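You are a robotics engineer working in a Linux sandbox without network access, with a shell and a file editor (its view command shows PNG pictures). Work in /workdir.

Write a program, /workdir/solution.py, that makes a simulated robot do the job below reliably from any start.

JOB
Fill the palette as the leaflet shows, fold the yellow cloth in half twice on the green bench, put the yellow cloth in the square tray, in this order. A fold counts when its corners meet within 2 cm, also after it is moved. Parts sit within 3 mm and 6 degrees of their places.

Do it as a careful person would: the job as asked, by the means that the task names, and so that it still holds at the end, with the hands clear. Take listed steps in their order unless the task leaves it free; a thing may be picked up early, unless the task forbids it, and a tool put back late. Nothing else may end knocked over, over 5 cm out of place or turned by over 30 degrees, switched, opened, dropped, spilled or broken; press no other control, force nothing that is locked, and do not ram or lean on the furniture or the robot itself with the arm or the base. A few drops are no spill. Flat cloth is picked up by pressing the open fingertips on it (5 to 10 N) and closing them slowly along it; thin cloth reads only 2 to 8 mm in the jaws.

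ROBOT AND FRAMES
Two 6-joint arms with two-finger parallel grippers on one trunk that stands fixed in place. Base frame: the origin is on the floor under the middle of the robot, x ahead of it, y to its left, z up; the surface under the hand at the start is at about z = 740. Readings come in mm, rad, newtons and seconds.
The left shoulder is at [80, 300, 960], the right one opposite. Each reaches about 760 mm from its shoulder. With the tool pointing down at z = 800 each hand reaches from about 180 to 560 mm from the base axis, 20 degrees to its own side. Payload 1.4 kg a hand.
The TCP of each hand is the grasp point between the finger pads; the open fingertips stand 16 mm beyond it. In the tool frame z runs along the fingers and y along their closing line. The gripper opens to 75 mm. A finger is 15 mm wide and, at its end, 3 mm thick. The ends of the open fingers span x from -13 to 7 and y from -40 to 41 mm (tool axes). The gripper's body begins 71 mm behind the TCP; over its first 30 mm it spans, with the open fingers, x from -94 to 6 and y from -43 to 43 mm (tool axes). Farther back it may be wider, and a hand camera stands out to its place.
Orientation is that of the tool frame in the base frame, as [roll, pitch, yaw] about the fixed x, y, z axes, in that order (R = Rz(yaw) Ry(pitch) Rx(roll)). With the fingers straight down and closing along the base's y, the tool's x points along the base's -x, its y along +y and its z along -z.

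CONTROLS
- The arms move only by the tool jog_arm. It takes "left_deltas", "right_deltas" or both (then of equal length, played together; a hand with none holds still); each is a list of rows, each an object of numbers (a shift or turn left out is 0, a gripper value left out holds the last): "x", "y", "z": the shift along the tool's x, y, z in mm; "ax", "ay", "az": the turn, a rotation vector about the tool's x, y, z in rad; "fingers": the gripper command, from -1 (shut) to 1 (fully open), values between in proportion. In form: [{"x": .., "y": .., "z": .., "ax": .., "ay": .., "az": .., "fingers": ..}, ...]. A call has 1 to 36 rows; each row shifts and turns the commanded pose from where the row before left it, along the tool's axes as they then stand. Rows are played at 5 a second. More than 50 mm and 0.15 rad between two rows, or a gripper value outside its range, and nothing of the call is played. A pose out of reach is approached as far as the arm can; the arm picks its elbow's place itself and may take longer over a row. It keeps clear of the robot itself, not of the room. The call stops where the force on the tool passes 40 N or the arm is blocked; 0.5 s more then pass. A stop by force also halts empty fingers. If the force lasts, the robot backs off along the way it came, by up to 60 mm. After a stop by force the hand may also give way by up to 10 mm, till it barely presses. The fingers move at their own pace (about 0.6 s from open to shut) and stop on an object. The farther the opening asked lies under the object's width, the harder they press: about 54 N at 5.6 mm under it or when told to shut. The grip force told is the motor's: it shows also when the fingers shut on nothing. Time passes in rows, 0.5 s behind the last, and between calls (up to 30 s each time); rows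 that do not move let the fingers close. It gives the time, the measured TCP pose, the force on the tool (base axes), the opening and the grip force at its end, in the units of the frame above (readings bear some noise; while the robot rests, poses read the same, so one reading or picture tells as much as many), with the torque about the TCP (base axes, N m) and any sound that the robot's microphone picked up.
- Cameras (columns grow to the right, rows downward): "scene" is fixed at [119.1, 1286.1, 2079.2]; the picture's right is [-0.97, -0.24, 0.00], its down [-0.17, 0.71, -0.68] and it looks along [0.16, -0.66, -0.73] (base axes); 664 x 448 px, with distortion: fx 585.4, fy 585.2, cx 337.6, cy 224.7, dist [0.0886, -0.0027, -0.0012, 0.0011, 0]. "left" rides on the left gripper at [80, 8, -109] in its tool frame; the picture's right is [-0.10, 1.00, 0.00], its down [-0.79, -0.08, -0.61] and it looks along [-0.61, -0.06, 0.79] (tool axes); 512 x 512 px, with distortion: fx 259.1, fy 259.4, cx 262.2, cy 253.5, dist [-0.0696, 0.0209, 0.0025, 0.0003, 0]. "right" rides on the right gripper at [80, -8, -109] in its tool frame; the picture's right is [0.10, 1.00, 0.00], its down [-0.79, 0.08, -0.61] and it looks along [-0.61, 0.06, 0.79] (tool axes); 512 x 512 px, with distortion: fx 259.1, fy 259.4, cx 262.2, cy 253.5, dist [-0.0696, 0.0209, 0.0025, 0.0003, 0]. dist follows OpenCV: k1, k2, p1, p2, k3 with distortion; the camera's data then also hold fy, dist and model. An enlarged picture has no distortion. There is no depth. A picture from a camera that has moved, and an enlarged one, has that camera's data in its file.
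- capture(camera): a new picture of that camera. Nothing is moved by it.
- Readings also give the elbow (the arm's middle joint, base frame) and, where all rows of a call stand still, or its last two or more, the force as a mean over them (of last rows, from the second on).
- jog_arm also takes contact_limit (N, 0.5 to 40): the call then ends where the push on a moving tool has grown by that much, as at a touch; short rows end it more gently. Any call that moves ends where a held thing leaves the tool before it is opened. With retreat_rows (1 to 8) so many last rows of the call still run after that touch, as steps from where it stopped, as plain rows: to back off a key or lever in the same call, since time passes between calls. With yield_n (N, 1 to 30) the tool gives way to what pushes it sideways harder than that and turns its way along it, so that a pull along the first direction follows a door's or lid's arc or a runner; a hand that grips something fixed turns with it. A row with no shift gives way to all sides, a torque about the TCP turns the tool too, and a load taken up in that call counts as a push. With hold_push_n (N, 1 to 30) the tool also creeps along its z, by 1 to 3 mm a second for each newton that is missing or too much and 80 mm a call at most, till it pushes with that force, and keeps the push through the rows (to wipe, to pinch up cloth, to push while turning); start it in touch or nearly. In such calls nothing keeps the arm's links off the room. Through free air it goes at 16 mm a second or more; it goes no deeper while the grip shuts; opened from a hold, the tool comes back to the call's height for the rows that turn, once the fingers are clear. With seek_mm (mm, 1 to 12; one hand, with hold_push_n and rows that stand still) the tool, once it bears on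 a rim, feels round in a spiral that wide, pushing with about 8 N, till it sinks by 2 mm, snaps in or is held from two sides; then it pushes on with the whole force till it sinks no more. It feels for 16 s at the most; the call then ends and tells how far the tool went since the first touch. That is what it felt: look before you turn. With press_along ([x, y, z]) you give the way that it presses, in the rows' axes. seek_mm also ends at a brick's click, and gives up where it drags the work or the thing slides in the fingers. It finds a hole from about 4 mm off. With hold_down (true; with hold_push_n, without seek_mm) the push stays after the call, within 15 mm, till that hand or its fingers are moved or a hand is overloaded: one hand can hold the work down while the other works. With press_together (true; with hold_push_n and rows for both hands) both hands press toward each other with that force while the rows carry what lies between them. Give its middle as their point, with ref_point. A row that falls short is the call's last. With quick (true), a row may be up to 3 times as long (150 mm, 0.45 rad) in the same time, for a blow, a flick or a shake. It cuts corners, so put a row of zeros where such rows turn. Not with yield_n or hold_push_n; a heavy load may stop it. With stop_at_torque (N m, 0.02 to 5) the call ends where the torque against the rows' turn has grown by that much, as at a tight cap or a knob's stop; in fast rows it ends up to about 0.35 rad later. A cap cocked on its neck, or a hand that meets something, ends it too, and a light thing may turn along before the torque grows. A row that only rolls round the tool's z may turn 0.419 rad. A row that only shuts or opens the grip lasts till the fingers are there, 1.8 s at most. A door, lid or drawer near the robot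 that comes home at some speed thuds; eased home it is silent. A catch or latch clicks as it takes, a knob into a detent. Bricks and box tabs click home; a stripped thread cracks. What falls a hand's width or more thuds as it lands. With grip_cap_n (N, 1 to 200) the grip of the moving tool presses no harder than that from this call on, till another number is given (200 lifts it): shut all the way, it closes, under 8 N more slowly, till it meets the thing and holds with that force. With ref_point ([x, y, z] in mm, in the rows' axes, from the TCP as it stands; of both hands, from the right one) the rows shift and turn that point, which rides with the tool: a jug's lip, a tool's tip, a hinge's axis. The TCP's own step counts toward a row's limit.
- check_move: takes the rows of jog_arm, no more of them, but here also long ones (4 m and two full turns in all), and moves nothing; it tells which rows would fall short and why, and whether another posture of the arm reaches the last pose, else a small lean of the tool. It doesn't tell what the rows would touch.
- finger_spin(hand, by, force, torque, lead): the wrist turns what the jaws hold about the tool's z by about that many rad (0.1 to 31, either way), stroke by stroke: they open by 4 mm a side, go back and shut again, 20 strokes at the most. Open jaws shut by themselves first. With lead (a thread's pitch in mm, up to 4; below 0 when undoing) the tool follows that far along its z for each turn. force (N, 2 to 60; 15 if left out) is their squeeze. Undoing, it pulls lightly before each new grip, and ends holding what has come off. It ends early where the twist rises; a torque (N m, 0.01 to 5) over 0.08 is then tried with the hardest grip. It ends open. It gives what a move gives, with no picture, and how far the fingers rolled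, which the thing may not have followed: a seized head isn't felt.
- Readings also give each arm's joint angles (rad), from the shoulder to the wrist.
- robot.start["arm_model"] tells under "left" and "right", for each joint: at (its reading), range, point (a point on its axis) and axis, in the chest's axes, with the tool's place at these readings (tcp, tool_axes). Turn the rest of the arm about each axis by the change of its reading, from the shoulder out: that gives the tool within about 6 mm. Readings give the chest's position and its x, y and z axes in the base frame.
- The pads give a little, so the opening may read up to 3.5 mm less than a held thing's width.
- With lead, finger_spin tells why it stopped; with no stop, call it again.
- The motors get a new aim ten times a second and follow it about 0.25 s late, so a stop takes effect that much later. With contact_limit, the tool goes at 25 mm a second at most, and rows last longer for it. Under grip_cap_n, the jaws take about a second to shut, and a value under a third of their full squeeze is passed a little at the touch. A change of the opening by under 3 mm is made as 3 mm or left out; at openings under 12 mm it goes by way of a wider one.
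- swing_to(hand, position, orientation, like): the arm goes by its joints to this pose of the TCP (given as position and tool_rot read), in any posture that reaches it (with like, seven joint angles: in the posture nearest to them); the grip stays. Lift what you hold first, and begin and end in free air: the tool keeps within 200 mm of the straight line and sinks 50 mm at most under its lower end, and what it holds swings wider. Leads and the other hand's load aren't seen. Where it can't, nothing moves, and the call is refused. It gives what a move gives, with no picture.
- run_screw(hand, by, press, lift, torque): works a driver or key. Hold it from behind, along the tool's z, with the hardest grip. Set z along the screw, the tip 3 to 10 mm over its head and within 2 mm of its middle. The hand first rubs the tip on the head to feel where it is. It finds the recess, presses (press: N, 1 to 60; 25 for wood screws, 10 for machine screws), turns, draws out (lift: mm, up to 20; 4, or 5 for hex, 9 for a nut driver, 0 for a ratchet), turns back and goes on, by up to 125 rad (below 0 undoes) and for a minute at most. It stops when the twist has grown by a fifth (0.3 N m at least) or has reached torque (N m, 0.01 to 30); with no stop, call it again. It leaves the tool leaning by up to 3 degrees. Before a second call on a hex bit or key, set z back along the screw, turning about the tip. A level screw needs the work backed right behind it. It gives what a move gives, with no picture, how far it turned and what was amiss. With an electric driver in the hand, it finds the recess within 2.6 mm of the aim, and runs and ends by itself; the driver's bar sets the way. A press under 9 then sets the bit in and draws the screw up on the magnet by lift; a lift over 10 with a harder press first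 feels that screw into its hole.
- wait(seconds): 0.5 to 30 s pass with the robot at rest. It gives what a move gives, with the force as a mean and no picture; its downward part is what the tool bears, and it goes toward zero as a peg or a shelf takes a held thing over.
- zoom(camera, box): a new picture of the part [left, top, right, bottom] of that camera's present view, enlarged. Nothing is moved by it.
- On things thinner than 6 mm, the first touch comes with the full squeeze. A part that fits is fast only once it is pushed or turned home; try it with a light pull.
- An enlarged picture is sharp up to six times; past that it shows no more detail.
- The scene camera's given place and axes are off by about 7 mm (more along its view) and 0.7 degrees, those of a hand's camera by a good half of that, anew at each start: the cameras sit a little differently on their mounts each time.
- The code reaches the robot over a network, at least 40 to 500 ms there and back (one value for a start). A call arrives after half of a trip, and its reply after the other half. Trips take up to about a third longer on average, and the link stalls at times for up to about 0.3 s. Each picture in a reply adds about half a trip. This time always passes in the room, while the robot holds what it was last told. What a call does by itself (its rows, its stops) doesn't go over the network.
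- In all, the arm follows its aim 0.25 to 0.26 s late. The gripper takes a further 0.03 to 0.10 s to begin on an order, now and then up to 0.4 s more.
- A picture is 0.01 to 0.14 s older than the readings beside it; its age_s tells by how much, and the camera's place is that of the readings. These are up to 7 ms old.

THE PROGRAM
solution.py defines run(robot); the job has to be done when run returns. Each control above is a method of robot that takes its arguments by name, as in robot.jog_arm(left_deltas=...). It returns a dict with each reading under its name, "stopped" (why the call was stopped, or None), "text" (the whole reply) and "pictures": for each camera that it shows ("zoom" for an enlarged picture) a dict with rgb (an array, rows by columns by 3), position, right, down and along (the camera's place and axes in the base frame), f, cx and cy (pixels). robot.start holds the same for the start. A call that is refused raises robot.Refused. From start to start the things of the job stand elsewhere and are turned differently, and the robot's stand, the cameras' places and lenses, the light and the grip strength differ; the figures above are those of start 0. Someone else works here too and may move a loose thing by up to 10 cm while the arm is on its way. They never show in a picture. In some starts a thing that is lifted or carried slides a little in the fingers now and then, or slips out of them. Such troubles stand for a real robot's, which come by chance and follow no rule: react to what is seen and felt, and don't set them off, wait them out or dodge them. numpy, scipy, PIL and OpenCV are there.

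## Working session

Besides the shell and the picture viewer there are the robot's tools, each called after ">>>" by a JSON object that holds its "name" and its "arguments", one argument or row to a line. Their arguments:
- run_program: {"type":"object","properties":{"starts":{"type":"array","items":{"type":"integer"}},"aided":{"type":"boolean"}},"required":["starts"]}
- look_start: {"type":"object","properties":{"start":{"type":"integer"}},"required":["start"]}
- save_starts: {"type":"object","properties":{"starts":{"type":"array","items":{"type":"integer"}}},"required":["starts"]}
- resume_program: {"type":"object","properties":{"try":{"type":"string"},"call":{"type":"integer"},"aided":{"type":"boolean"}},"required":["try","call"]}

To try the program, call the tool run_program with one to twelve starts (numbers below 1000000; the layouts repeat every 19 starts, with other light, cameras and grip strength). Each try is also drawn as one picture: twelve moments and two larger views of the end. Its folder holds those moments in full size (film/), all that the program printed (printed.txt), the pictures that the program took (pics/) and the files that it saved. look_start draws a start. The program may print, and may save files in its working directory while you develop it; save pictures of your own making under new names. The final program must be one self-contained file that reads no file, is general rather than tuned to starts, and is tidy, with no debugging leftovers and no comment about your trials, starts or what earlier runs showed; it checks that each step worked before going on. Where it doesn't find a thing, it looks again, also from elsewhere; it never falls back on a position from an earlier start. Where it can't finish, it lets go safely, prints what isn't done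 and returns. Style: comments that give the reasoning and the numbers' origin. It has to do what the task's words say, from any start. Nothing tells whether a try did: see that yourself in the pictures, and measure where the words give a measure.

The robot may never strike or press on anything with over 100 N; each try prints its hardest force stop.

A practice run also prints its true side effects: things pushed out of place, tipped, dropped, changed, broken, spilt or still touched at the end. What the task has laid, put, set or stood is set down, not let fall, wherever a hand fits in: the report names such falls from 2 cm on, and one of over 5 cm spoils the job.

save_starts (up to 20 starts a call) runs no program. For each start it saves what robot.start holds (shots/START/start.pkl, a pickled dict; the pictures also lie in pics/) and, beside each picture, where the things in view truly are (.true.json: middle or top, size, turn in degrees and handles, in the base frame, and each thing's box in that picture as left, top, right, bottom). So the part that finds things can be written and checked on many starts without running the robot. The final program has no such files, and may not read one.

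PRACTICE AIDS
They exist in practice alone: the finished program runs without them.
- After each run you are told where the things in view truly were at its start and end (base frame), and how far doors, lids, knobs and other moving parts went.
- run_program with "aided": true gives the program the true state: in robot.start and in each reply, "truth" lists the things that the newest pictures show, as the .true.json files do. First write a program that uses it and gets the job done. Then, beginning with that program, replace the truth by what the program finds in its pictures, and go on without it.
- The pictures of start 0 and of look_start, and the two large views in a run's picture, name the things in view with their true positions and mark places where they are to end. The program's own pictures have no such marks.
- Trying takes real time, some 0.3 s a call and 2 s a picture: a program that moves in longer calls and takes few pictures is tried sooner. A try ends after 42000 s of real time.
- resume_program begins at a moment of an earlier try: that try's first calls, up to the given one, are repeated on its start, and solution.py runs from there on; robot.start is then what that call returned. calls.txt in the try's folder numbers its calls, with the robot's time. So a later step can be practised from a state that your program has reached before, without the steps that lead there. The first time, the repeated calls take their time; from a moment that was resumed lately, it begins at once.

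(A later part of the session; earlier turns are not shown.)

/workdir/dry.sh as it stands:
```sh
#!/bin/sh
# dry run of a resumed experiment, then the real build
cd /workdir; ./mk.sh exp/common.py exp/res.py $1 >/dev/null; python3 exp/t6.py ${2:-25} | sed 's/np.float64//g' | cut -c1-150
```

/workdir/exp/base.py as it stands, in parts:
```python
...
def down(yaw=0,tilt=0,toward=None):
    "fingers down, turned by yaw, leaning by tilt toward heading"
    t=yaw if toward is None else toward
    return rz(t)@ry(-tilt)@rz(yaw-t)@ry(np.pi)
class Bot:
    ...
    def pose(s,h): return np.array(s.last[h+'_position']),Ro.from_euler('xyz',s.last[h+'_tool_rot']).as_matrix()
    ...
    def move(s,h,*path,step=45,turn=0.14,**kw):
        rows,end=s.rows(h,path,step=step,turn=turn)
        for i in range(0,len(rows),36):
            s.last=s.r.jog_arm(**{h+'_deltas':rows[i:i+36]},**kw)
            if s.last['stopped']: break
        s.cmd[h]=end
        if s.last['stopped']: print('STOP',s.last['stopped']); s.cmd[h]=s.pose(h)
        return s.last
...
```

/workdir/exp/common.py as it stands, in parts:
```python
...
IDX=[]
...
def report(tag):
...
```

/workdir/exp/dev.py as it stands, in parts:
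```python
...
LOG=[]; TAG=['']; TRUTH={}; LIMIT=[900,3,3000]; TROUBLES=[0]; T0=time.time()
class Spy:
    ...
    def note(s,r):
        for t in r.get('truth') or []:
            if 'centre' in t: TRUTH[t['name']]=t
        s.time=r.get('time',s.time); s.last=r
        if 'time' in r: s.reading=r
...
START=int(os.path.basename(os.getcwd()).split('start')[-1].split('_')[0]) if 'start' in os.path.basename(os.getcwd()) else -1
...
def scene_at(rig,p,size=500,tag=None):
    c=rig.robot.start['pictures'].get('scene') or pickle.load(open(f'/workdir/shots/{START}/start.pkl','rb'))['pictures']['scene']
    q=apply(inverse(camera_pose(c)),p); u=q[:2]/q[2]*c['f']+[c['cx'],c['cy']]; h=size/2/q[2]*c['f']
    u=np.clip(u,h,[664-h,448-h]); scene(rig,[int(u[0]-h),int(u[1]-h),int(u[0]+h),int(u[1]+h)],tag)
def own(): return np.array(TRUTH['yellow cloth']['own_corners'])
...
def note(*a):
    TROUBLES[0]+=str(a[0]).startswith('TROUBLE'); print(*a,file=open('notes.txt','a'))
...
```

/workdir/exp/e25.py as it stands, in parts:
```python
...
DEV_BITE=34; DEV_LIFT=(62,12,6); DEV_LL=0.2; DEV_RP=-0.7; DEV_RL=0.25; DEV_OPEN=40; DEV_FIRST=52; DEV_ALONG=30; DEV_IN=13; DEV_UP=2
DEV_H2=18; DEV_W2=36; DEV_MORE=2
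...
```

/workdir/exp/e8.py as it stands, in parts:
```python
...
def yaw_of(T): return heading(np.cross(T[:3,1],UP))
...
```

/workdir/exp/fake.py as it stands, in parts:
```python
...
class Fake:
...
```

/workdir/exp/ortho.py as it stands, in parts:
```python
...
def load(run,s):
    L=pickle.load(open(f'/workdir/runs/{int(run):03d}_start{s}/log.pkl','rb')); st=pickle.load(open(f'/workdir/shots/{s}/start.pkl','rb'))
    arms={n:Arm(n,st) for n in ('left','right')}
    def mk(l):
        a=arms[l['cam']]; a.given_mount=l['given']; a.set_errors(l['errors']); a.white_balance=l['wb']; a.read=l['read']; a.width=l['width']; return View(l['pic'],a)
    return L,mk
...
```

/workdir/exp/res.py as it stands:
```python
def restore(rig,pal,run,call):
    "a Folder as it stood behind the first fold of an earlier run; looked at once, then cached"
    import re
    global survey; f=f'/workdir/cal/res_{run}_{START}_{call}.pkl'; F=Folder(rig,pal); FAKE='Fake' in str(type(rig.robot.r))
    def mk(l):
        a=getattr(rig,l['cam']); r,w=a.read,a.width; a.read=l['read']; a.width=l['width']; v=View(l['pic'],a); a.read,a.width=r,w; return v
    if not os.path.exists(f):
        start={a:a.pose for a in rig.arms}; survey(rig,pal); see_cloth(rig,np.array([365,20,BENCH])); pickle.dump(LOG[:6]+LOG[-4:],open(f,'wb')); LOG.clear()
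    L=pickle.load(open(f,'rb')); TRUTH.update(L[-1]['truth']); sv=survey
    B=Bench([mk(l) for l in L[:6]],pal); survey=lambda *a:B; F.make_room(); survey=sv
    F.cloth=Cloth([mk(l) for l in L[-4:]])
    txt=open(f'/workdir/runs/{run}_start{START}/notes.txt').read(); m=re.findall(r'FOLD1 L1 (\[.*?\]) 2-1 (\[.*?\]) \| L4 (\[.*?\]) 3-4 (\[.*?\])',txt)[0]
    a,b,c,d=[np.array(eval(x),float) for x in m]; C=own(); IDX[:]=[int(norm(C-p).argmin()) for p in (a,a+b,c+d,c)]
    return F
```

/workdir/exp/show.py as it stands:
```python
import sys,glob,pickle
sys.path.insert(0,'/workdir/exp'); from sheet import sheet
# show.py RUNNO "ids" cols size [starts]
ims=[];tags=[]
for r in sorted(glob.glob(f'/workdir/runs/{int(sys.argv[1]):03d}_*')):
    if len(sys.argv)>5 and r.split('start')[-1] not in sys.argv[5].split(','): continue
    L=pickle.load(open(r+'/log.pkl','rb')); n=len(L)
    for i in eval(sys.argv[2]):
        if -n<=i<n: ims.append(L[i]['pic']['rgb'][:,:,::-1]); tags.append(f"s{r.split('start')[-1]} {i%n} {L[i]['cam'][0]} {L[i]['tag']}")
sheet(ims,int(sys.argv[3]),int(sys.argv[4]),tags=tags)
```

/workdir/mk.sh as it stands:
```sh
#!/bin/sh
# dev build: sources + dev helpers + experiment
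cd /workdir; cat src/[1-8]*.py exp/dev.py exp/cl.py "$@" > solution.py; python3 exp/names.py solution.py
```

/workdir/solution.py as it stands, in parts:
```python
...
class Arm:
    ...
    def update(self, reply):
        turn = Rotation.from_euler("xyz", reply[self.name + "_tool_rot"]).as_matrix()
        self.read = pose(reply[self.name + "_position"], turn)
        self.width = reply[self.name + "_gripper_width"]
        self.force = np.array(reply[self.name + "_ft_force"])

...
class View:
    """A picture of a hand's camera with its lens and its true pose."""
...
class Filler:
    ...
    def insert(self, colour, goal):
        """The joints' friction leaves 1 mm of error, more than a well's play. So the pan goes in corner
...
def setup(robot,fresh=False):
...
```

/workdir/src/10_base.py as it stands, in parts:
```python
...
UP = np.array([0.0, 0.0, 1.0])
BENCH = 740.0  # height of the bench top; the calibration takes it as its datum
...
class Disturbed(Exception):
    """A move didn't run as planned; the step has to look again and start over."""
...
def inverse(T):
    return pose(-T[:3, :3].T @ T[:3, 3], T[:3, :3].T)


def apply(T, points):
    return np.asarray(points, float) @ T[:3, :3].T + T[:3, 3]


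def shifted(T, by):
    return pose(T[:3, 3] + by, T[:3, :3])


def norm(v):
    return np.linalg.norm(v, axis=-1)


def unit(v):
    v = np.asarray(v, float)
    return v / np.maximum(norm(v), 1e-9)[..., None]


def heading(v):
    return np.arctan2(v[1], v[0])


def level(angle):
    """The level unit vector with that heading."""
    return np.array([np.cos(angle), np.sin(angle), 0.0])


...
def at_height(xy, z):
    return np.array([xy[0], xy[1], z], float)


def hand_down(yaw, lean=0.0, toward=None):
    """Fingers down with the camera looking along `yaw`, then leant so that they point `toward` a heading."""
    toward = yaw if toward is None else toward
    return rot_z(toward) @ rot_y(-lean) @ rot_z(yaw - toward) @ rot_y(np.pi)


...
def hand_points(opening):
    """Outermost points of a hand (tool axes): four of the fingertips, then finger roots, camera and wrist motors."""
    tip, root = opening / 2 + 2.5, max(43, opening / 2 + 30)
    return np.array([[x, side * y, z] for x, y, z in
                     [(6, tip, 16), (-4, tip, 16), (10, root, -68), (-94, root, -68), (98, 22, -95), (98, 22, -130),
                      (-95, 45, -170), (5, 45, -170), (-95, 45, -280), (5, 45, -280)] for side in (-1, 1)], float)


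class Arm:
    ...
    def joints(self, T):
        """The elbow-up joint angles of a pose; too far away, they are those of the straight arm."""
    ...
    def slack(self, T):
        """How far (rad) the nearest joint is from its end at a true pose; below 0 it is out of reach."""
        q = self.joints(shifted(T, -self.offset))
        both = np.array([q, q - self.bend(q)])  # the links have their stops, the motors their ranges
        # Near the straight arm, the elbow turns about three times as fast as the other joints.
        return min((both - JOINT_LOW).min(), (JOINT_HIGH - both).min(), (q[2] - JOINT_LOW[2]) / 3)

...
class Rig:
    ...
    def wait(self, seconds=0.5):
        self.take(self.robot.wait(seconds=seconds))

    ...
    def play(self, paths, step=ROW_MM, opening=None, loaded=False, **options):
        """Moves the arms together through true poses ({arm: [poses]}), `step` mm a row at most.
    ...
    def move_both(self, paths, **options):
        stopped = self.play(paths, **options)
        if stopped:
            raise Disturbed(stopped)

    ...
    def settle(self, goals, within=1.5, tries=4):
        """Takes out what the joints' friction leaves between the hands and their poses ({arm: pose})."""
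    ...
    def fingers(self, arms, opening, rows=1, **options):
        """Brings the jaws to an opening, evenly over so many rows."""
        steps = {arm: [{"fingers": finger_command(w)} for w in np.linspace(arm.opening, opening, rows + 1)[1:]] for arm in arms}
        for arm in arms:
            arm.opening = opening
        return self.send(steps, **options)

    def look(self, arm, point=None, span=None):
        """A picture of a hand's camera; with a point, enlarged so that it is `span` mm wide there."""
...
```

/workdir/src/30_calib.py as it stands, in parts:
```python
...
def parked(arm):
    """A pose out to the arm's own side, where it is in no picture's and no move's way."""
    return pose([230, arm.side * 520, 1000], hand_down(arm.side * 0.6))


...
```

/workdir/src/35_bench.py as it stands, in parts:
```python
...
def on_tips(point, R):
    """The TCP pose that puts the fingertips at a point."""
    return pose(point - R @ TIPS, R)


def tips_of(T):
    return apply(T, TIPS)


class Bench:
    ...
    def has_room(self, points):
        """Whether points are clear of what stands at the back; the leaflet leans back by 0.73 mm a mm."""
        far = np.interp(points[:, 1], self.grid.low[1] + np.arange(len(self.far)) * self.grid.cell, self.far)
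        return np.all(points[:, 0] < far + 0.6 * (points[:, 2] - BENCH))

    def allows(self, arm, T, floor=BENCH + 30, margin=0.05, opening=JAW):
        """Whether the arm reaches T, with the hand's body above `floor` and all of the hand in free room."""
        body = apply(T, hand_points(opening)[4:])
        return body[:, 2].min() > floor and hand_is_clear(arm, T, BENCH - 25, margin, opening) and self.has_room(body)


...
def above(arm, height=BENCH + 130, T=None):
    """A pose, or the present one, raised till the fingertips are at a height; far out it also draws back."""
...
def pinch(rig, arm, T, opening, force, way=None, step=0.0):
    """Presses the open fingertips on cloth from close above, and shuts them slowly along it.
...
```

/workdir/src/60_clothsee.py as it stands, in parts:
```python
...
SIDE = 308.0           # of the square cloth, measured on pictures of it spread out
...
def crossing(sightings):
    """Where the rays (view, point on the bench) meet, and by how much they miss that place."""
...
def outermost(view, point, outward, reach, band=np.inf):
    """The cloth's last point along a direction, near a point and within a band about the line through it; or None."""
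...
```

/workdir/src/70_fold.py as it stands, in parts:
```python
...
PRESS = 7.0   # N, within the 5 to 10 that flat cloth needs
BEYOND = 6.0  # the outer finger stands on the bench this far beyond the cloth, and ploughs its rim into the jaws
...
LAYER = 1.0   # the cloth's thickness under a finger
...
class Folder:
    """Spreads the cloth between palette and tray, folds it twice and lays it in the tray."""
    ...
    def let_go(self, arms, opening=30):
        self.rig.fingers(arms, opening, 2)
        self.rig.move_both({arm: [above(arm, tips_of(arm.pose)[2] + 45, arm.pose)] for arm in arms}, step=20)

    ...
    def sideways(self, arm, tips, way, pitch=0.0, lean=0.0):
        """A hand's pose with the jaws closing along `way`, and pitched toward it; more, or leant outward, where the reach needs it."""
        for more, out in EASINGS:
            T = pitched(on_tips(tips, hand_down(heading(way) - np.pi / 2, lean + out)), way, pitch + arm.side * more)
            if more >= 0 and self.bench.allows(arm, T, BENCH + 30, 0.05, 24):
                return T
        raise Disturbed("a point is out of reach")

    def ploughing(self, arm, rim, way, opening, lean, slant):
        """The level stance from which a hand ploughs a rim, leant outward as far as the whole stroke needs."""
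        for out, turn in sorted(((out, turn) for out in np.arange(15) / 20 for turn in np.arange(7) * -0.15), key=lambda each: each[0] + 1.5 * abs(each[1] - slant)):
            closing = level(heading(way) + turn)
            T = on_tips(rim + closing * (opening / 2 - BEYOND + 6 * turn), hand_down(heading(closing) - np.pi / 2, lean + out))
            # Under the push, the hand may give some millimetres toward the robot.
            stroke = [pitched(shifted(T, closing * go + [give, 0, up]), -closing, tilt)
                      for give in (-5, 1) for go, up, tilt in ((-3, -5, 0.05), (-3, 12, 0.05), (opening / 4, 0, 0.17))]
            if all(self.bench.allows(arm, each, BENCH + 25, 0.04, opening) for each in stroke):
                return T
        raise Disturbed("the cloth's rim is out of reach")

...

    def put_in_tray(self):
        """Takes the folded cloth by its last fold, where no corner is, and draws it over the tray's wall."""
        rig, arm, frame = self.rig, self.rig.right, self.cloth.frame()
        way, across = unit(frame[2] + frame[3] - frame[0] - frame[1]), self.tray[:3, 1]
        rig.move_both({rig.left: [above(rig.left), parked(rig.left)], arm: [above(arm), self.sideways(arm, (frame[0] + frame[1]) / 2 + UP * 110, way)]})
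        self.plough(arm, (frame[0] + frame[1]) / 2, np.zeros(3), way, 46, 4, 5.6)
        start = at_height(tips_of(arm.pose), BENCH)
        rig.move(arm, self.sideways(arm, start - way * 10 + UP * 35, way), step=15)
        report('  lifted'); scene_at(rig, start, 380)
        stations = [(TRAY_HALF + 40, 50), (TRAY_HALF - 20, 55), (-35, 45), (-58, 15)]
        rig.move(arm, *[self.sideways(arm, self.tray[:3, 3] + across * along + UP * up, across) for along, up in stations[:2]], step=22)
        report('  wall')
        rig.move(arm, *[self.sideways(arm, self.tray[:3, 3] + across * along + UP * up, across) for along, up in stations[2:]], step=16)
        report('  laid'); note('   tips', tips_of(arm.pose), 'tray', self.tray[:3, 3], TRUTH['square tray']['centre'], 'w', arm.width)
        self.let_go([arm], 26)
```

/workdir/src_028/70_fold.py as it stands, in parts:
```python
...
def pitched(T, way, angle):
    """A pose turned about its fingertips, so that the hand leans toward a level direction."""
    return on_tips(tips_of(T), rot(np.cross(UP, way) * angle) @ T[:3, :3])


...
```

```bash
cd /workdir; cp -r src src_036; python3 - <<'E'
s=open('src/70_fold.py').read()
a=s.index("    def ploughing(self"); b=s.index("    def put_in_tray")
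new='''    def ploughing(self, arm, rim, way, opening):
        """The level stance from which a hand ploughs a rim, leant outward as far as the whole stroke needs."""
        for lean, turn in sorted(((lean, turn) for lean in np.arange(17) / 20 for turn in np.arange(3) * -0.15), key=lambda each: each[0] - 1.5 * each[1]):
            closing = level(heading(way) + turn)
            T = on_tips(rim + closing * (opening / 2 - BEYOND + 6 * turn), hand_down(heading(closing) - np.pi / 2, lean))
            # Under the push, the hand may give some millimetres toward the robot.
            stroke = [pitched(shifted(T, closing * go + [give, 0, up]), -closing, tilt)
                      for give in (-5, 1) for go, up, tilt in ((-3, -5, 0.05), (-3, 12, 0.05), (opening / 4, 0, 0.17))]
            if all(self.bench.allows(arm, each, BENCH + 25, 0.04, opening) for each in stroke):
                return T
        raise Disturbed("the cloth's rim is out of reach")

    def plough(self, arm, rim, way, opening, layers, least):
        """Takes all layers at a place on the cloth's right edge, till the jaws read `least`; `way` points into the cloth."""
        rig = self.rig
        sag = UP * 6 * (arm is rig.left)  # reaching right across the bench, a hand hangs that much lower than it reads
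        for _ in range(3):
            rig.move(arm, above(arm, BENCH + 45, self.ploughing(arm, rim, way, opening)), opening=opening)
            seen = outermost(rig.look(arm, rim, 200), rim + sag, -way, 40, 8)
            if seen is None:
                raise Disturbed("the cloth isn't where it was")
            note('  rim', arm.name, rim, seen - rim, 'log', len(LOG) - 1); before = own()
            rim = rim + way * ((seen - rim) @ way)
            T = self.ploughing(arm, rim + sag, way, opening)
            pinch(rig, arm, T, opening, PRESS + 2, level(yaw_of(T) + np.pi / 2), LAYER * layers)
            note('  PLOUGH', opening, 'slid', tips_of(arm.pose) - tips_of(T), 'w', arm.width, 'lean', round(np.arccos(-T[2, 2]), 2), round(yaw_of(T), 2), (own() - before).astype(int).tolist())
            pressed = tips_of(arm.pose)
            rig.play({arm: [above(arm, pressed[2] + 16, pitched(arm.pose, way, -0.1 * (arm is rig.right)))]}, step=10)
            if arm.width > least:
                return pressed
            self.let_go([arm])
            opening += 4
        raise Disturbed("the jaws don't catch the cloth")

    def sight_rim(self, corner, way):
        """The places in the air of the near right corner, and of the rim 30 and 55 mm beyond it, from two pictures."""
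        rig, arm, far, views = self.rig, self.rig.right, np.cross(way, UP), []
        for pitch, back in ((-0.3, 25), (-0.7, 50)):
            rig.move(arm, self.sideways(arm, corner + far * 50 - way * back + UP * 60, way, pitch, 0.25))
            views.append(rig.look(arm, corner + far * 25 + UP * 10, 190))

        def meet(point, *search):
            for _ in range(2):
                lasts = [outermost(view, point, *search) for view in views]
                if any(last is None for last in lasts):
                    raise Disturbed("the cloth isn't where it was")
                point = crossing(list(zip(views, lasts)))[0]
            return point

        corner = meet(corner + (far + way + UP) * 10, -unit(way + far), 60)
        return [corner] + [meet(corner + far * along + (way + UP) * 5, -way, 45, 3) for along in (30, 55)]

    def scoop(self, corner, way):
        """The right hand slides a finger under the raised rim and along it, and takes both layers by their faces.

        Gives the fingertips' distance from the corner along the rim.
        """
        rig, arm = self.rig, self.rig.right
        corner, site, entry = self.sight_rim(corner, way)
        C = own()[IDX]; note('   corner', corner, 'true', C[3], C[2], 'site', site, 'entry', entry, 'left', tips_of(rig.left.pose), 'log', len(LOG) - 2)

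        def shovel(rim, inside, z, opening=40):
            """The pose with the lower fingertip at a height, and so far inside a point of the rim."""
            T = self.sideways(arm, at_height(rim + way * inside, z + 15), way, -0.7, 0.25)
            return shifted(T, T[:3, 1] * (opening / 2 + 1.5) - UP * 15)

        rig.move(arm, shovel(entry, -14, BENCH + 16), step=15)
        rig.settle({arm: shovel(entry, -14, BENCH + 16)}, 1.5, 2)
        # Where the rim is high, the finger goes on under it and comes up; its face rises by 1.2 mm a mm.
        rig.play({arm: [shovel(entry, -14, BENCH + 2), shovel(entry, DEV_IN, BENCH + 2), shovel(site, DEV_IN, BENCH + 2)]}, step=7)
        report('  slid'); note('   tips', tips_of(arm.pose) - tips_of(shovel(site, DEV_IN, BENCH + 2))); rig.look(arm, site, 130)
        z = max(BENCH + 6, site[2] - 1.2 * DEV_IN)
        for opening in (40, 24, 12, 0):
            rig.play({arm: [shovel(site, DEV_IN, z, opening)]}, step=5, opening=opening)
        rig.fingers([arm], 0, 2)
        report('  gripped w %.1f' % arm.width); note('   held', DEV_HELD(arm), 'tips', tips_of(arm.pose)); rig.look(arm, site, 130)
        if arm.width < 1.2:
            raise Disturbed("the jaws don't catch the cloth")
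        return norm(site - corner)

    def fold_again(self):
        """Turns the right half of the doubled cloth over onto the left half, like a page.

        A pinch at the corners would take the top layer only. So the left hand lifts the fold's end,
        where the layers are one, and the right hand gets under both.
        """
        rig, frame = self.rig, self.cloth.frame()
        left, right = rig.arms
        way = unit(frame[2] + frame[3] - frame[0] - frame[1])
        far = np.cross(way, UP)
        rig.move_both({right: [above(right), self.sideways(right, frame[0] - way * 130 + far * 40 + UP * 110, way, -0.7)],
                       left: [above(left), self.sideways(left, frame[1] + way * 110 + UP * 110, way)]}, opening=40)
        rig.move(left, self.sideways(left, frame[1] - far * 22 + UP * 90, way))
        pressed = self.plough(left, frame[1] - far * DEV_FROM, way, DEV_BITE, 2, 1.2)
        # Pitched to the left, this hand makes room for the other one.
        lifted = [self.sideways(left, pressed + (way * DEV_LIFT[1] - far * DEV_LIFT[2] + UP * DEV_LIFT[0]) * share, way, pitch, 0.2) for share, pitch in ((0.5, 0.3), (0.8, 0.9), (1, 0.9))]
        rig.move(left, *lifted, step=15)
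        rig.settle({left: lifted[-1]}, 4, 1)
        report('  lift')
        aside = self.scoop(frame[0], way)
        starts = {arm: at_height(tips_of(arm.pose), BENCH) for arm in rig.arms}
        apart = norm(tips_of(left.pose) - tips_of(right.pose)) - 4
        # Where each hand's fingertips have to end, from the lower corners, and how it is pitched and leant at start and end.
        ends = {right: far * aside - way * DEV_FLAP2, left: far * (aside + apart) - way * (DEV_BITE - 10)}
        turns = {right: np.array([(-0.7, 0.2), (-0.1, 0.3)]), left: np.array([(0.9, 0.15), (0.95, 0.05)])}
        lower = frame[3]; note('   aside', round(aside), 'apart', round(apart), 'lower', lower)

        def over(short, up):
            share = 1 - short / (SIDE - 40)
            return {arm: self.sideways(arm, start + share * (lower + ends[arm] - start) + UP * up, way,
                                       *turns[arm][0] + min(1, 1.25 * share) * (turns[arm][1] - turns[arm][0])) for arm, start in starts.items()}

        def go(*stations, step=22):
            rig.move_both({arm: [over(*station)[arm] for station in stations] for arm in rig.arms}, step=step)
            if min(left.width, right.width) < 1:
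                raise Disturbed("the cloth slipped out of a hand")

        go((245, 66), step=15); report('  up'); note('   held', DEV_HELD(right)); rig.look(right, tips_of(right.pose) - far * 20, 200)
        # The fold rolls only one way, so the page stays slack till the lower corners have been seen.
        go((195, 100), (135, 115), (90, 106), (58, 85))
        seen = outermost(rig.look(right, lower, 200), lower + UP * 4, unit(way - far), 50)
        report('  close'); note('   held', DEV_HELD(right), 'seen', seen); DEV_SCENE(rig, lower)
        lower = lower if seen is None else at_height(seen, BENCH)
        go((32, 58), (12, 34), (0, DEV_H2), step=12)
        rig.settle(over(0, DEV_H2), 2.5, 1)
        report('  over'); note('   tips', [tips_of(arm.pose) for arm in rig.arms], 'held', DEV_HELD(right)); rig.look(right, lower, 160); DEV_SCENE(rig, lower)
        # The left hand draws back along its fingers, which unrolls the loop that it held.
        rig.fingers([left], 24, 2)
        rig.move(left, shifted(left.pose, UP * 10 - left.pose[:3, 2] * 45), step=12); report('  left off')
        # The border in the right jaws stands upright; the hind finger strokes it down.
        T = right.pose
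        rig.move(right, shifted(T, way * 14), step=7, opening=32); report('  open'); rig.look(right, lower, 160)
        rig.move(right, shifted(T, way * (16 + DEV_SWEEP[0]) - UP * DEV_SWEEP[1]), step=8); report('  swept'); rig.look(right, lower, 160)
        rig.move_both({arm: [above(arm, BENCH + 60, arm.pose), above(arm, BENCH + 100, shifted(arm.pose, way * arm.side * 30))] for arm in rig.arms}, step=25)
        return lower

'''
s=s[:a]+new+s[b:]
s=s.replace("self.plough(arm, (frame[0] + frame[1]) / 2, np.zeros(3), way, 46, 4, 5.6)","self.plough(arm, (frame[0] + frame[1]) / 2, way, 46, 4, 5.6)")
open('src/70_fold.py','w').write(s)
E
cat >> exp/common.py <<'E'
def DEV_HELD(arm): return apply(inverse(arm.pose),own()[IDX][2:]).round().astype(int).tolist()
def DEV_SCENE(rig,p): scene_at(rig,p+[75,-50,0],280)
E
cat > exp/e26.py <<'E'
DEV_FROM=24; DEV_BITE=34; DEV_LIFT=(52,12,6); DEV_IN=12; DEV_FLAP2=21; DEV_H2=16; DEV_SWEEP=(20,4)
def main(rig,pal):
    LIMIT[:]=[520,3,time.time()-T0+1500]; F=restore(rig,pal,'036',{25:158,9:174,0:173,38:180,47:164}[START]); L,R=rig.arms; t0=time.time()
    TAG[0]='fold2'; rig.wait(); low=F.fold_again()
    TAG[0]='stack'; print('fold2',np.round(report('FOLD2')),round(time.time()-t0))
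    rig.move(R,above(R),parked(R)); views(F,L,low); DEV_SCENE(rig,low); report('LATER')
E
cat exp/t6.py; ./dry.sh exp/e26.py
```

```text
"kinematic dry run of a resumed experiment with hand-to-hand clearance: t6.py START"
import sys,os,re; sys.path.insert(0,'/workdir/exp'); from fake import *
src=open('/workdir/exp/t5.py').read(); exec(src[src.index('from scipy.spatial import cKD'):src.index('for arg in')])
n=int(sys.argv[1]); os.makedirs(f'/tmp/f/099_start{n}',exist_ok=True); os.chdir(f'/tmp/f/099_start{n}'); os.system('rm -f *')
G={}; exec(compile(open('/workdir/solution.py').read(),'solution.py','exec'),G); globals().update({k:v for k,v in G.items() if k not in('G','n')})
fk=Fake(n,G); rig,pal=setup(fk); fk.rig=rig
BODY=np.vstack([surf(box((-94,10),(-43,43),(-68,-101))),surf(box((-95,10),(-52,52),(-101,-170))),surf(box((10,100),(-30,30),(-92,-135))),surf(box((-95,5),(-45,45),(-170,-280)))]); FP=np.vstack([surf(f) for f in FINGER])
worst={}
def watch():
    P=[apply(a.true_of(fk.T[a.name]),np.vstack([BODY]+[(FP+[0,fk.w[a.name]/2,0])*[1,s,1] for s in (-1,1)])) for a in rig.arms]
    w=norm(apply(fk.T['left'],-WRIST_TO_TCP)-apply(fk.T['right'],-WRIST_TO_TCP))
    d=cKDTree(P[0]).query(P[1],distance_upper_bound=99)[0].min() if w<400 else 99
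    if d<int(os.environ.get('SHOW',0)):
        dd,ii=cKDTree(P[0]).query(P[1]); j=dd.argmin(); print('     ',rig.robot.calls,round(d),[(tips_of(a.true_of(fk.T[a.name])).round(),apply(inverse(a.true_of(fk.T[a.name])),p).round()) for a,p in zip(rig.arms,(P[0][ii[j]],P[1][j]))])
    for k,v in (('gap',d),('wrist',w),('x',min(p[p[:,2]<850,0].min(initial=999) for p in P))):
        if v<worst.get(k,1e9): worst[k]=round(min(v,999))
fk.watch=watch; fk.shut=4
G['outermost']=lambda v,p,*a:p; G['scene_at']=lambda *a:None
rp=G['report']
def report2(tag):
    print('%-22s'%tag,worst,[tips_of(a.pose).round().tolist() for a in rig.arms],[round(a.slack(a.pose),2) for a in rig.arms]); worst.clear()
    if 'lift' in tag:
        C=own(); C[IDX[2:]]+=[10,0,1]; TRUTH['yellow cloth']['own_corners']=C.tolist()
    return rp(tag)
G['report']=report2
try: main(rig,pal)
except Exception as e: print(repr(e),[(x.name,x.lineno) for x in traceback.extract_tb(e.__traceback__)])
  lift                 {'wrist': 264, 'x': 247, 'gap': 62} [[409.0, -104.0, 797.0], [336.0, -276.0, 850.0]] [(0.46), (0.49)]
  slid                 {'gap': 17, 'wrist': 279, 'x': 206} [[409.0, -104.0, 797.0], [332.0, -103.0, 756.0]] [(0.46), (0.54)]
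  gripped w 4.0        {'gap': 40, 'wrist': 288, 'x': 200} [[409.0, -104.0, 797.0], [332.0, -118.0, 747.0]] [(0.46), (0.54)]
  up                   {'gap': 47, 'wrist': 294, 'x': 201} [[408.0, -82.0, 806.0], [331.0, -95.0, 806.0]] [(0.46), (0.65)]
  close                {'gap': 33, 'wrist': 240, 'x': 293} [[406.0, 98.0, 825.0], [320.0, 96.0, 825.0]] [(0.5), (0.34)]
Disturbed('a point is out of reach') [('<module>', 26), ('main', 2418), ('fold_again', 2216), ('go', 2206), ('over', 2202), ('sideways', 2091)]
```

```bash
cd /workdir; cat > /tmp/dbg.py <<'E'
_s=Folder.sideways
def sw(self,arm,tips,way,pitch=0.0,lean=0.0):
    try: return _s(self,arm,tips,way,pitch,lean)
    except Disturbed:
        T=pitched(on_tips(tips,hand_down(heading(way)-np.pi/2,lean)),way,pitch); b=apply(T,hand_points(24)[4:])
        print(arm.name,tips,pitch,lean,arm.slack(T),b[:,2].min(),self.bench.has_room(b),arm.joints(T)); raise
Folder.sideways=sw
E
cat exp/e26.py /tmp/dbg.py > /tmp/e.py; ./dry.sh /tmp/e.py | tail -3; grep -n "lower" /tmp/f/099_start25/notes.txt
```

```text
  close                {'gap': 33, 'wrist': 240, 'x': 293} [[406.0, 98.0, 825.0], [320.0, 96.0, 825.0]] [(0.5), (0.34)]
left [405.1 154.  756. ] 0.95 0.05 0.48575868968775743 769.5618004695749 True [ 0.   0.8  1.9  0.3  0.9 -0.1]
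Disturbed('a point is out of reach') [('<module>', 26), ('main', 2418), ('fold_again', 2216), ('go', 2206), ('over', 2202), ('sw', 2423), ('sideways',
10:   aside 31 apart 89 lower [285.2 175.2 740. ]
```

```bash
cd /workdir; sed -i 's/left: far \* (aside + apart) - way \* (DEV_BITE - 10)}/left: far * (aside + apart) - way * (DEV_BITE - 10) + UP * 4}/; s/(0.95, 0.05)\])}/(0.9, 0.05)])}/' src/70_fold.py; ./dry.sh exp/e26.py | tail -9
```

```text
  up                   {'gap': 47, 'wrist': 294, 'x': 201} [[408.0, -81.0, 806.0], [331.0, -95.0, 806.0]] [(0.46), (0.65)]
  close                {'gap': 27, 'wrist': 233, 'x': 293} [[406.0, 98.0, 828.0], [320.0, 96.0, 825.0]] [(0.5), (0.34)]
  over                 {'gap': 21, 'wrist': 225, 'x': 187} [[405.0, 154.0, 760.0], [317.0, 155.0, 756.0]] [(0.49), (0.25)]
  left off             {'gap': 19, 'wrist': 225, 'x': 184} [[402.0, 189.0, 798.0], [317.0, 155.0, 756.0]] [(0.48), (0.25)]
  open                 {'gap': 21, 'wrist': 235, 'x': 184} [[402.0, 189.0, 798.0], [316.0, 169.0, 756.0]] [(0.48), (0.21)]
  swept                {'gap': 8, 'wrist': 218, 'x': 183} [[402.0, 189.0, 798.0], [316.0, 191.0, 752.0]] [(0.48), (0.14)]
FOLD2                  {'gap': 8, 'wrist': 217, 'x': 189} [[401.0, 219.0, 840.0], [316.0, 161.0, 840.0]] [(0.45), (0.17)]
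fold2 [  5.   8. 302. 304. 304. 306.] 2
LATER                  {'gap': 75, 'wrist': 282, 'x': 233} [[288.0, 167.0, 800.0], [229.0, -519.0, 984.0]] [(0.6), (0.1)]
```

```bash
cd /workdir; sed -i "s/rig.move(left, shifted(left.pose, UP \* 10 - left.pose\[:3, 2\] \* 45), step=12); report('  left off')/rig.move(left, shifted(left.pose, UP * 10 - left.pose[:3, 2] * 45), shifted(left.pose, UP * 70 + way * 85), step=14); report('  left off')/" src/70_fold.py; ./dry.sh exp/e26.py | tail -7
```

```text
  over                 {'gap': 21, 'wrist': 225, 'x': 187} [[405.0, 154.0, 760.0], [317.0, 155.0, 756.0]] [(0.49), (0.25)]
  left off             {'gap': 19, 'wrist': 225, 'x': 184} [[403.0, 239.0, 830.0], [317.0, 155.0, 756.0]] [(0.43), (0.25)]
  open                 {'gap': 44, 'wrist': 276, 'x': 184} [[403.0, 239.0, 830.0], [316.0, 169.0, 756.0]] [(0.43), (0.21)]
  swept                {'gap': 28, 'wrist': 257, 'x': 183} [[403.0, 239.0, 830.0], [316.0, 191.0, 752.0]] [(0.43), (0.14)]
FOLD2                  {'gap': 33, 'wrist': 252, 'x': 189} [[402.0, 269.0, 840.0], [316.0, 161.0, 840.0]] [(0.4), (0.17)]
fold2 [  5.   8. 302. 304. 304. 306.] 2
LATER                  {'wrist': 323, 'x': 233, 'gap': 99} [[288.0, 167.0, 800.0], [229.0, -519.0, 984.0]] [(0.6), (0.1)]
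```

>>> {"name": "resume_program", "arguments": {
  "try": "036_start25",
  "call": 158,
  "aided": true
}}

```text
start 25: the program ran to its end; ended at 282 s after 67 calls; force stops 0; side effects: quay tray was pushed out of place; picture: runs/043_start25/film.png
truly, at the start (base frame, mm): china palette middle [308.0, 319.0, 748.0], turned -83.0 degrees; yellow paint pan middle [583.0, 380.0, 749.0], turned 164.0 degrees; orange paint pan middle [419.0, 216.0, 749.0], turned -5.0 degrees; red paint pan middle [509.0, 373.0, 758.0], turned 118.0 degrees; purple paint pan middle [517.0, 426.0, 758.0], turned -71.0 degrees; blue paint pan middle [560.0, 216.0, 749.0], turned -49.0 degrees; green paint pan middle [430.0, 411.0, 758.0], turned 0.0 degrees; brown paint pan middle [503.0, 499.0, 758.0], turned 125.0 degrees; black paint pan middle [433.0, 314.0, 758.0], turned 170.0 degrees; yellow cloth middle [404.0, 81.0, 760.0], its own corners [[336.0, 107.0, 741.0], [390.0, 15.0, 741.0], [444.0, -7.0, 741.0], [530.0, 174.0, 741.0]], 25% lying open; green bench top [600.0, 300.0, 740.0], turned -90.0 degrees; square tray top [339.0, -134.0, 745.0], turned -94.0 degrees; square tray middle [339.0, -134.0, 755.0], turned -94.0 degrees; pan board middle [465.0, 380.0, 744.0], turned -90.0 degrees
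truly, at the end (base frame, mm): china palette middle [308.0, 319.0, 748.0], turned -83.0 degrees; yellow paint pan middle [583.0, 380.0, 749.0], turned 164.0 degrees; orange paint pan middle [419.0, 216.0, 749.0], turned -5.0 degrees; red paint pan middle [509.0, 373.0, 758.0], turned 118.0 degrees; purple paint pan middle [517.0, 426.0, 758.0], turned -71.0 degrees; blue paint pan middle [560.0, 216.0, 749.0], turned -49.0 degrees; green paint pan middle [430.0, 411.0, 758.0], turned 0.0 degrees; brown paint pan middle [503.0, 499.0, 758.0], turned 125.0 degrees; black paint pan middle [433.0, 314.0, 758.0], turned 170.0 degrees; yellow cloth middle [357.0, 99.0, 747.0], its own corners [[294.0, 175.0, 749.0], [292.0, 181.0, 755.0], [287.0, 167.0, 754.0], [298.0, 174.0, 746.0]], 23% lying open; green bench top [600.0, 300.0, 740.0], turned -90.0 degrees; square tray top [368.0, -311.0, 745.0], turned -90.0 degrees; pan board middle [465.0, 380.0, 744.0], turned -90.0 degrees; square tray middle [368.0, -311.0, 755.0], turned -90.0 degrees
fold2 [ 5.  9. 12. 13. 15. 15.] 153
real 166 282.1
```

```bash
cd /workdir; r=$(ls runs|tail -1); cat runs/$r/notes.txt; python3 exp/show.py ${r:0:3} "range(0,18)" 6 280 25
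```

```text
room [439.  30. 740.] tray [ 364. -315.  745.] 0.0 goal [ 371. -315.  745.] true [368.0, -311.0, 755.0] end -399
  rim left [ 415.8 -144.5  740. ] [0.8 4.6 6. ] log 0
  PLOUGH 34 slid [11.5 -7.5  4.5] w 1.9 lean 0.6 0.02 [[9, -17, 0], [10, -20, -1], [17, -20, -2], [11, -17, 1]]
  lift L1 [295, 147, 749] 2-1 [-5, -2, 0] | L4 [317, -164, 741] 3-4 [10, 2, 3] d [5, 11] top 806.0 log 1
   corner [ 317.4 -160.2  731. ] true [ 317. -164.  741.] [ 327. -162.  744.] site [ 355.5 -154.2  738.2] entry [ 365.4 -151.3  744.2] left [ 419.8 -122.   799.9] log 1
  slid L1 [295, 147, 749] 2-1 [-5, -2, 0] | L4 [315, -162, 744] 3-4 [6, 3, 6] d [5, 9] top 807.0 log 3
   tips [ 0.7  0.9 -1. ]
  gripped w 3.3 L1 [295, 144, 749] 2-1 [-6, -3, 0] | L4 [311, -161, 754] 3-4 [7, 0, 9] d [7, 11] top 806.0 log 4
   held [[32, -7, -17], [41, -13, -12]] tips [ 355.9 -138.6  749.4]
   aside 39 apart 79 lower [285.2 175.2 740. ]
  up L1 [295, 144, 749] 2-1 [-6, -3, 0] | L4 [309, -141, 812] 3-4 [6, 3, 8] d [7, 10] top 826.0 log 5
   held [[32, -8, -18], [39, -15, -14]]
  close L1 [295, 144, 749] 2 [-6, -3, 0] 3 [-6, -58, 94] 4 [-14, -61, 84] max 111 top 844.0 log 7
   held [[36, -2, -15], [47, -6, -8]] seen [293.1 146.2 744. ]
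  over L1 [298, 144, 750] 2 [-3, 1, 3] 3 [-2, -11, 26] 4 [-8, -18, 22] max 30 top 776.0 log 8
   tips [array([411.8, 125.4, 760.1]), array([333.2, 125.8, 756.3])] held [[31, 10, -13], [38, 3, -12]]
  left off L1 [298, 145, 750] 2 [-3, 0, 3] 3 [-2, -11, 26] 4 [-8, -18, 23] max 30 top 778.0 log 10
  open L1 [299, 150, 750] 2 [-4, 1, 3] 3 [-9, 6, 9] 4 [-13, -9, 2] max 17 top 771.0 log 10
  swept L1 [298, 174, 744] 2 [-4, 1, 2] 3 [-6, 5, 14] 4 [-12, -9, 8] max 17 top 768.0 log 11
FOLD2 L1 [298, 174, 746] 2 [-4, 1, 3] 3 [-6, 7, 9] 4 [-11, -7, 8] max 15 top 767.0 log 12
LATER L1 [298, 174, 746] 2 [-4, 1, 3] 3 [-6, 7, 9] 4 [-11, -7, 8] max 15 top 767.0 log 15
```

View /workdir/v/a.png

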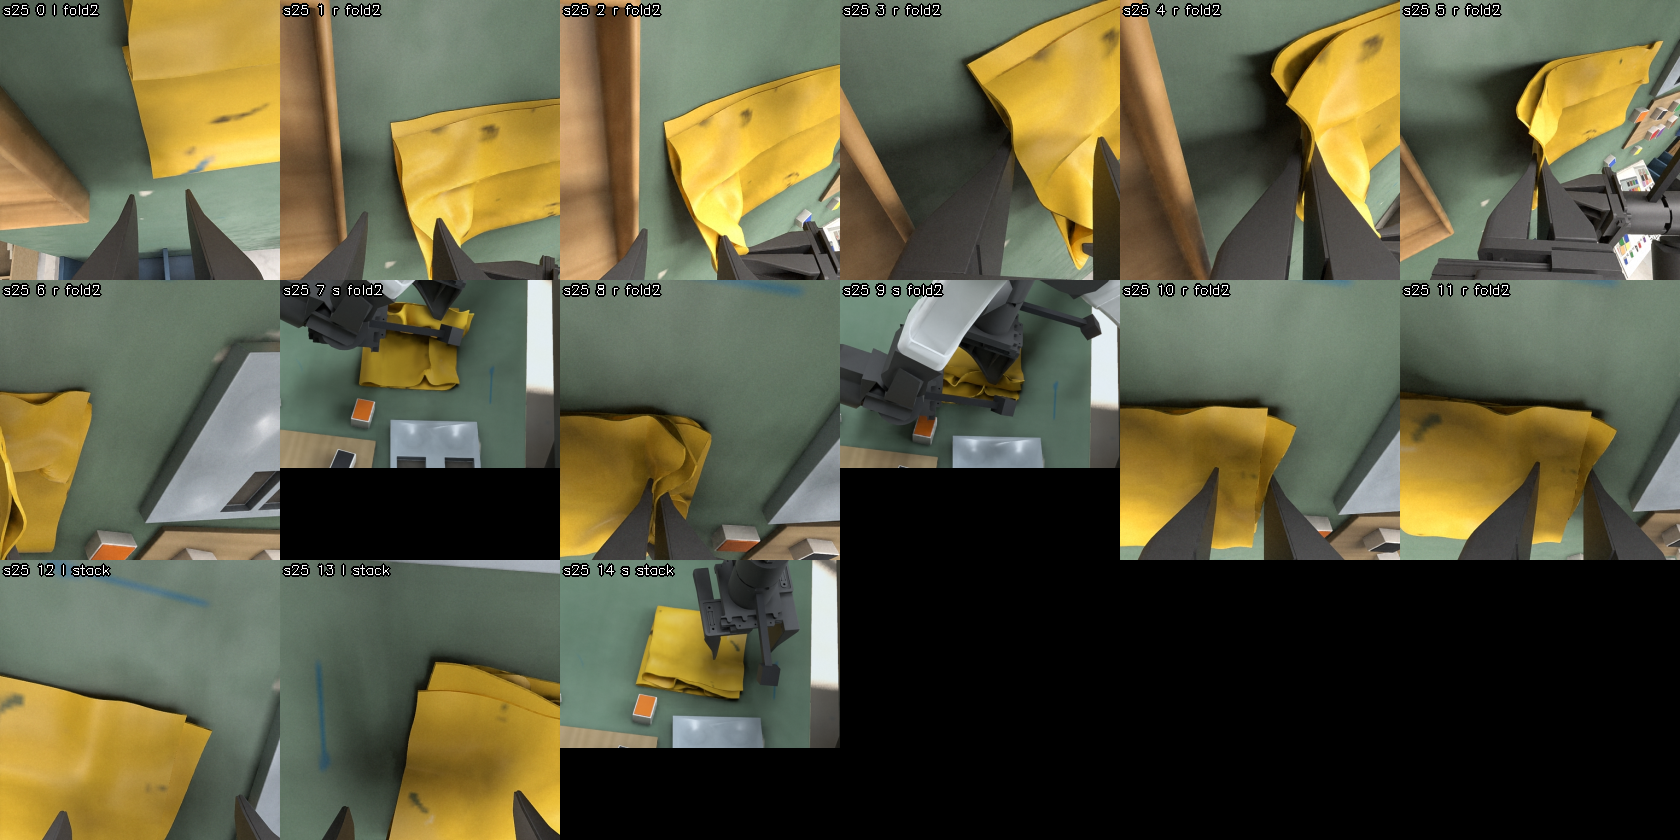

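```bash
cd /workdir
cat exp/ortho.py | head -30; cat > /tmp/t.py <<'E'
import pickle,os,sys
sys.path.insert(0,'/workdir/exp'); from fake import *
os.makedirs('/tmp/f/099_start25',exist_ok=True); os.chdir('/tmp/f/099_start25')
G={}; exec(compile(open('/workdir/solution.py').read(),'solution.py','exec'),G); globals().update({k:v for k,v in G.items() if k not in('G','n')})
fk=Fake(25,G); rig,pal=setup(fk)
def mk(l):
    a=getattr(rig,l['cam']); a.read=l['read']; a.width=l['width']; return View(l['pic'],a)
L=pickle.load(open('/workdir/runs/043_start25/log.pkl','rb'))
for i in (1,2):
    v=mk(L[i]); C=np.array(L[i]['truth']['yellow cloth']['own_corners']); c=C[(C[:,0]+C[:,1]).argmin()]
    print(v.pose[:3,3],c,outermost(v,c,-unit([1,1,0]),50),v.arm.joints(v.read))
E
python3 /tmp/t.py
```

```text
"ortho.py RUNNO tag ids x0 x1 y0 y1 cell cols starts : rectified views with true corners (up = toward the robot's far side)"
import sys,pickle,os; sys.path.insert(0,'/workdir/exp')
import numpy as np,cv2
G={}; exec(compile(open('/workdir/solution.py').read(),'solution.py','exec'),G); globals().update(G)
def load(run,s):
    L=pickle.load(open(f'/workdir/runs/{int(run):03d}_start{s}/log.pkl','rb')); st=pickle.load(open(f'/workdir/shots/{s}/start.pkl','rb'))
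    arms={n:Arm(n,st) for n in ('left','right')}
    def mk(l):
        a=arms[l['cam']]; a.given_mount=l['given']; a.set_errors(l['errors']); a.white_balance=l['wb']; a.read=l['read']; a.width=l['width']; return View(l['pic'],a)
    return L,mk
def ortho(v,l,box,cell,z=744,marks=True):
    g=Grid(box[::2],box[1::2],cell); im=v.from_above(v.rgb,g,z).astype('u1')[:,:,::-1].copy()
    if marks:
        for i,c in enumerate(l['truth']['yellow cloth']['own_corners']):
            p=g.cells(v.on_plane(v.project(np.array(c,float)),z)); cv2.circle(im,tuple(int(x) for x in p),3,[(255,0,0),(0,0,255),(255,0,255),(255,255,255)][i],1)
    return np.ascontiguousarray(im.transpose(1,0,2)[::-1,::-1])
if __name__=='__main__':
    run_,tag,ids,x0,x1,y0,y1,cell,cols,starts=sys.argv[1:]; ims=[]
    for s in starts.split(','):
        L,mk=load(run_,s); have=[i for i,l in enumerate(L) if l['tag']==tag and l['cam']!='scene']
        for k in eval(ids):
            if -len(have)<=k<len(have):
                l=L[have[k]]; im=ortho(mk(l),l,np.array([x0,x1,y0,y1],float),float(cell)); cv2.putText(im,f's{s} {have[k]} {l["cam"][0]}',(3,14),0,.5,(255,255,255),1); ims.append(im)
    c=int(cols); ims+=[ims[0]*0]*(-len(ims)%c); cv2.imwrite('/workdir/v/a.png',np.vstack([np.hstack(ims[i:i+c]) for i in range(0,len(ims),c)]))
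[ 245.7 -211.4  890.9] [ 317. -164.  741.] [ 313.2 -163.9  741.5] [ 0.2  0.2  2.3  0.3 -0.3  0.3]
[ 247.3 -269.2  869.7] [ 317. -164.  741.] [ 311.4 -168.7  741.5] [-0.1  0.3  2.4  0.2 -0.8  0.1]
```

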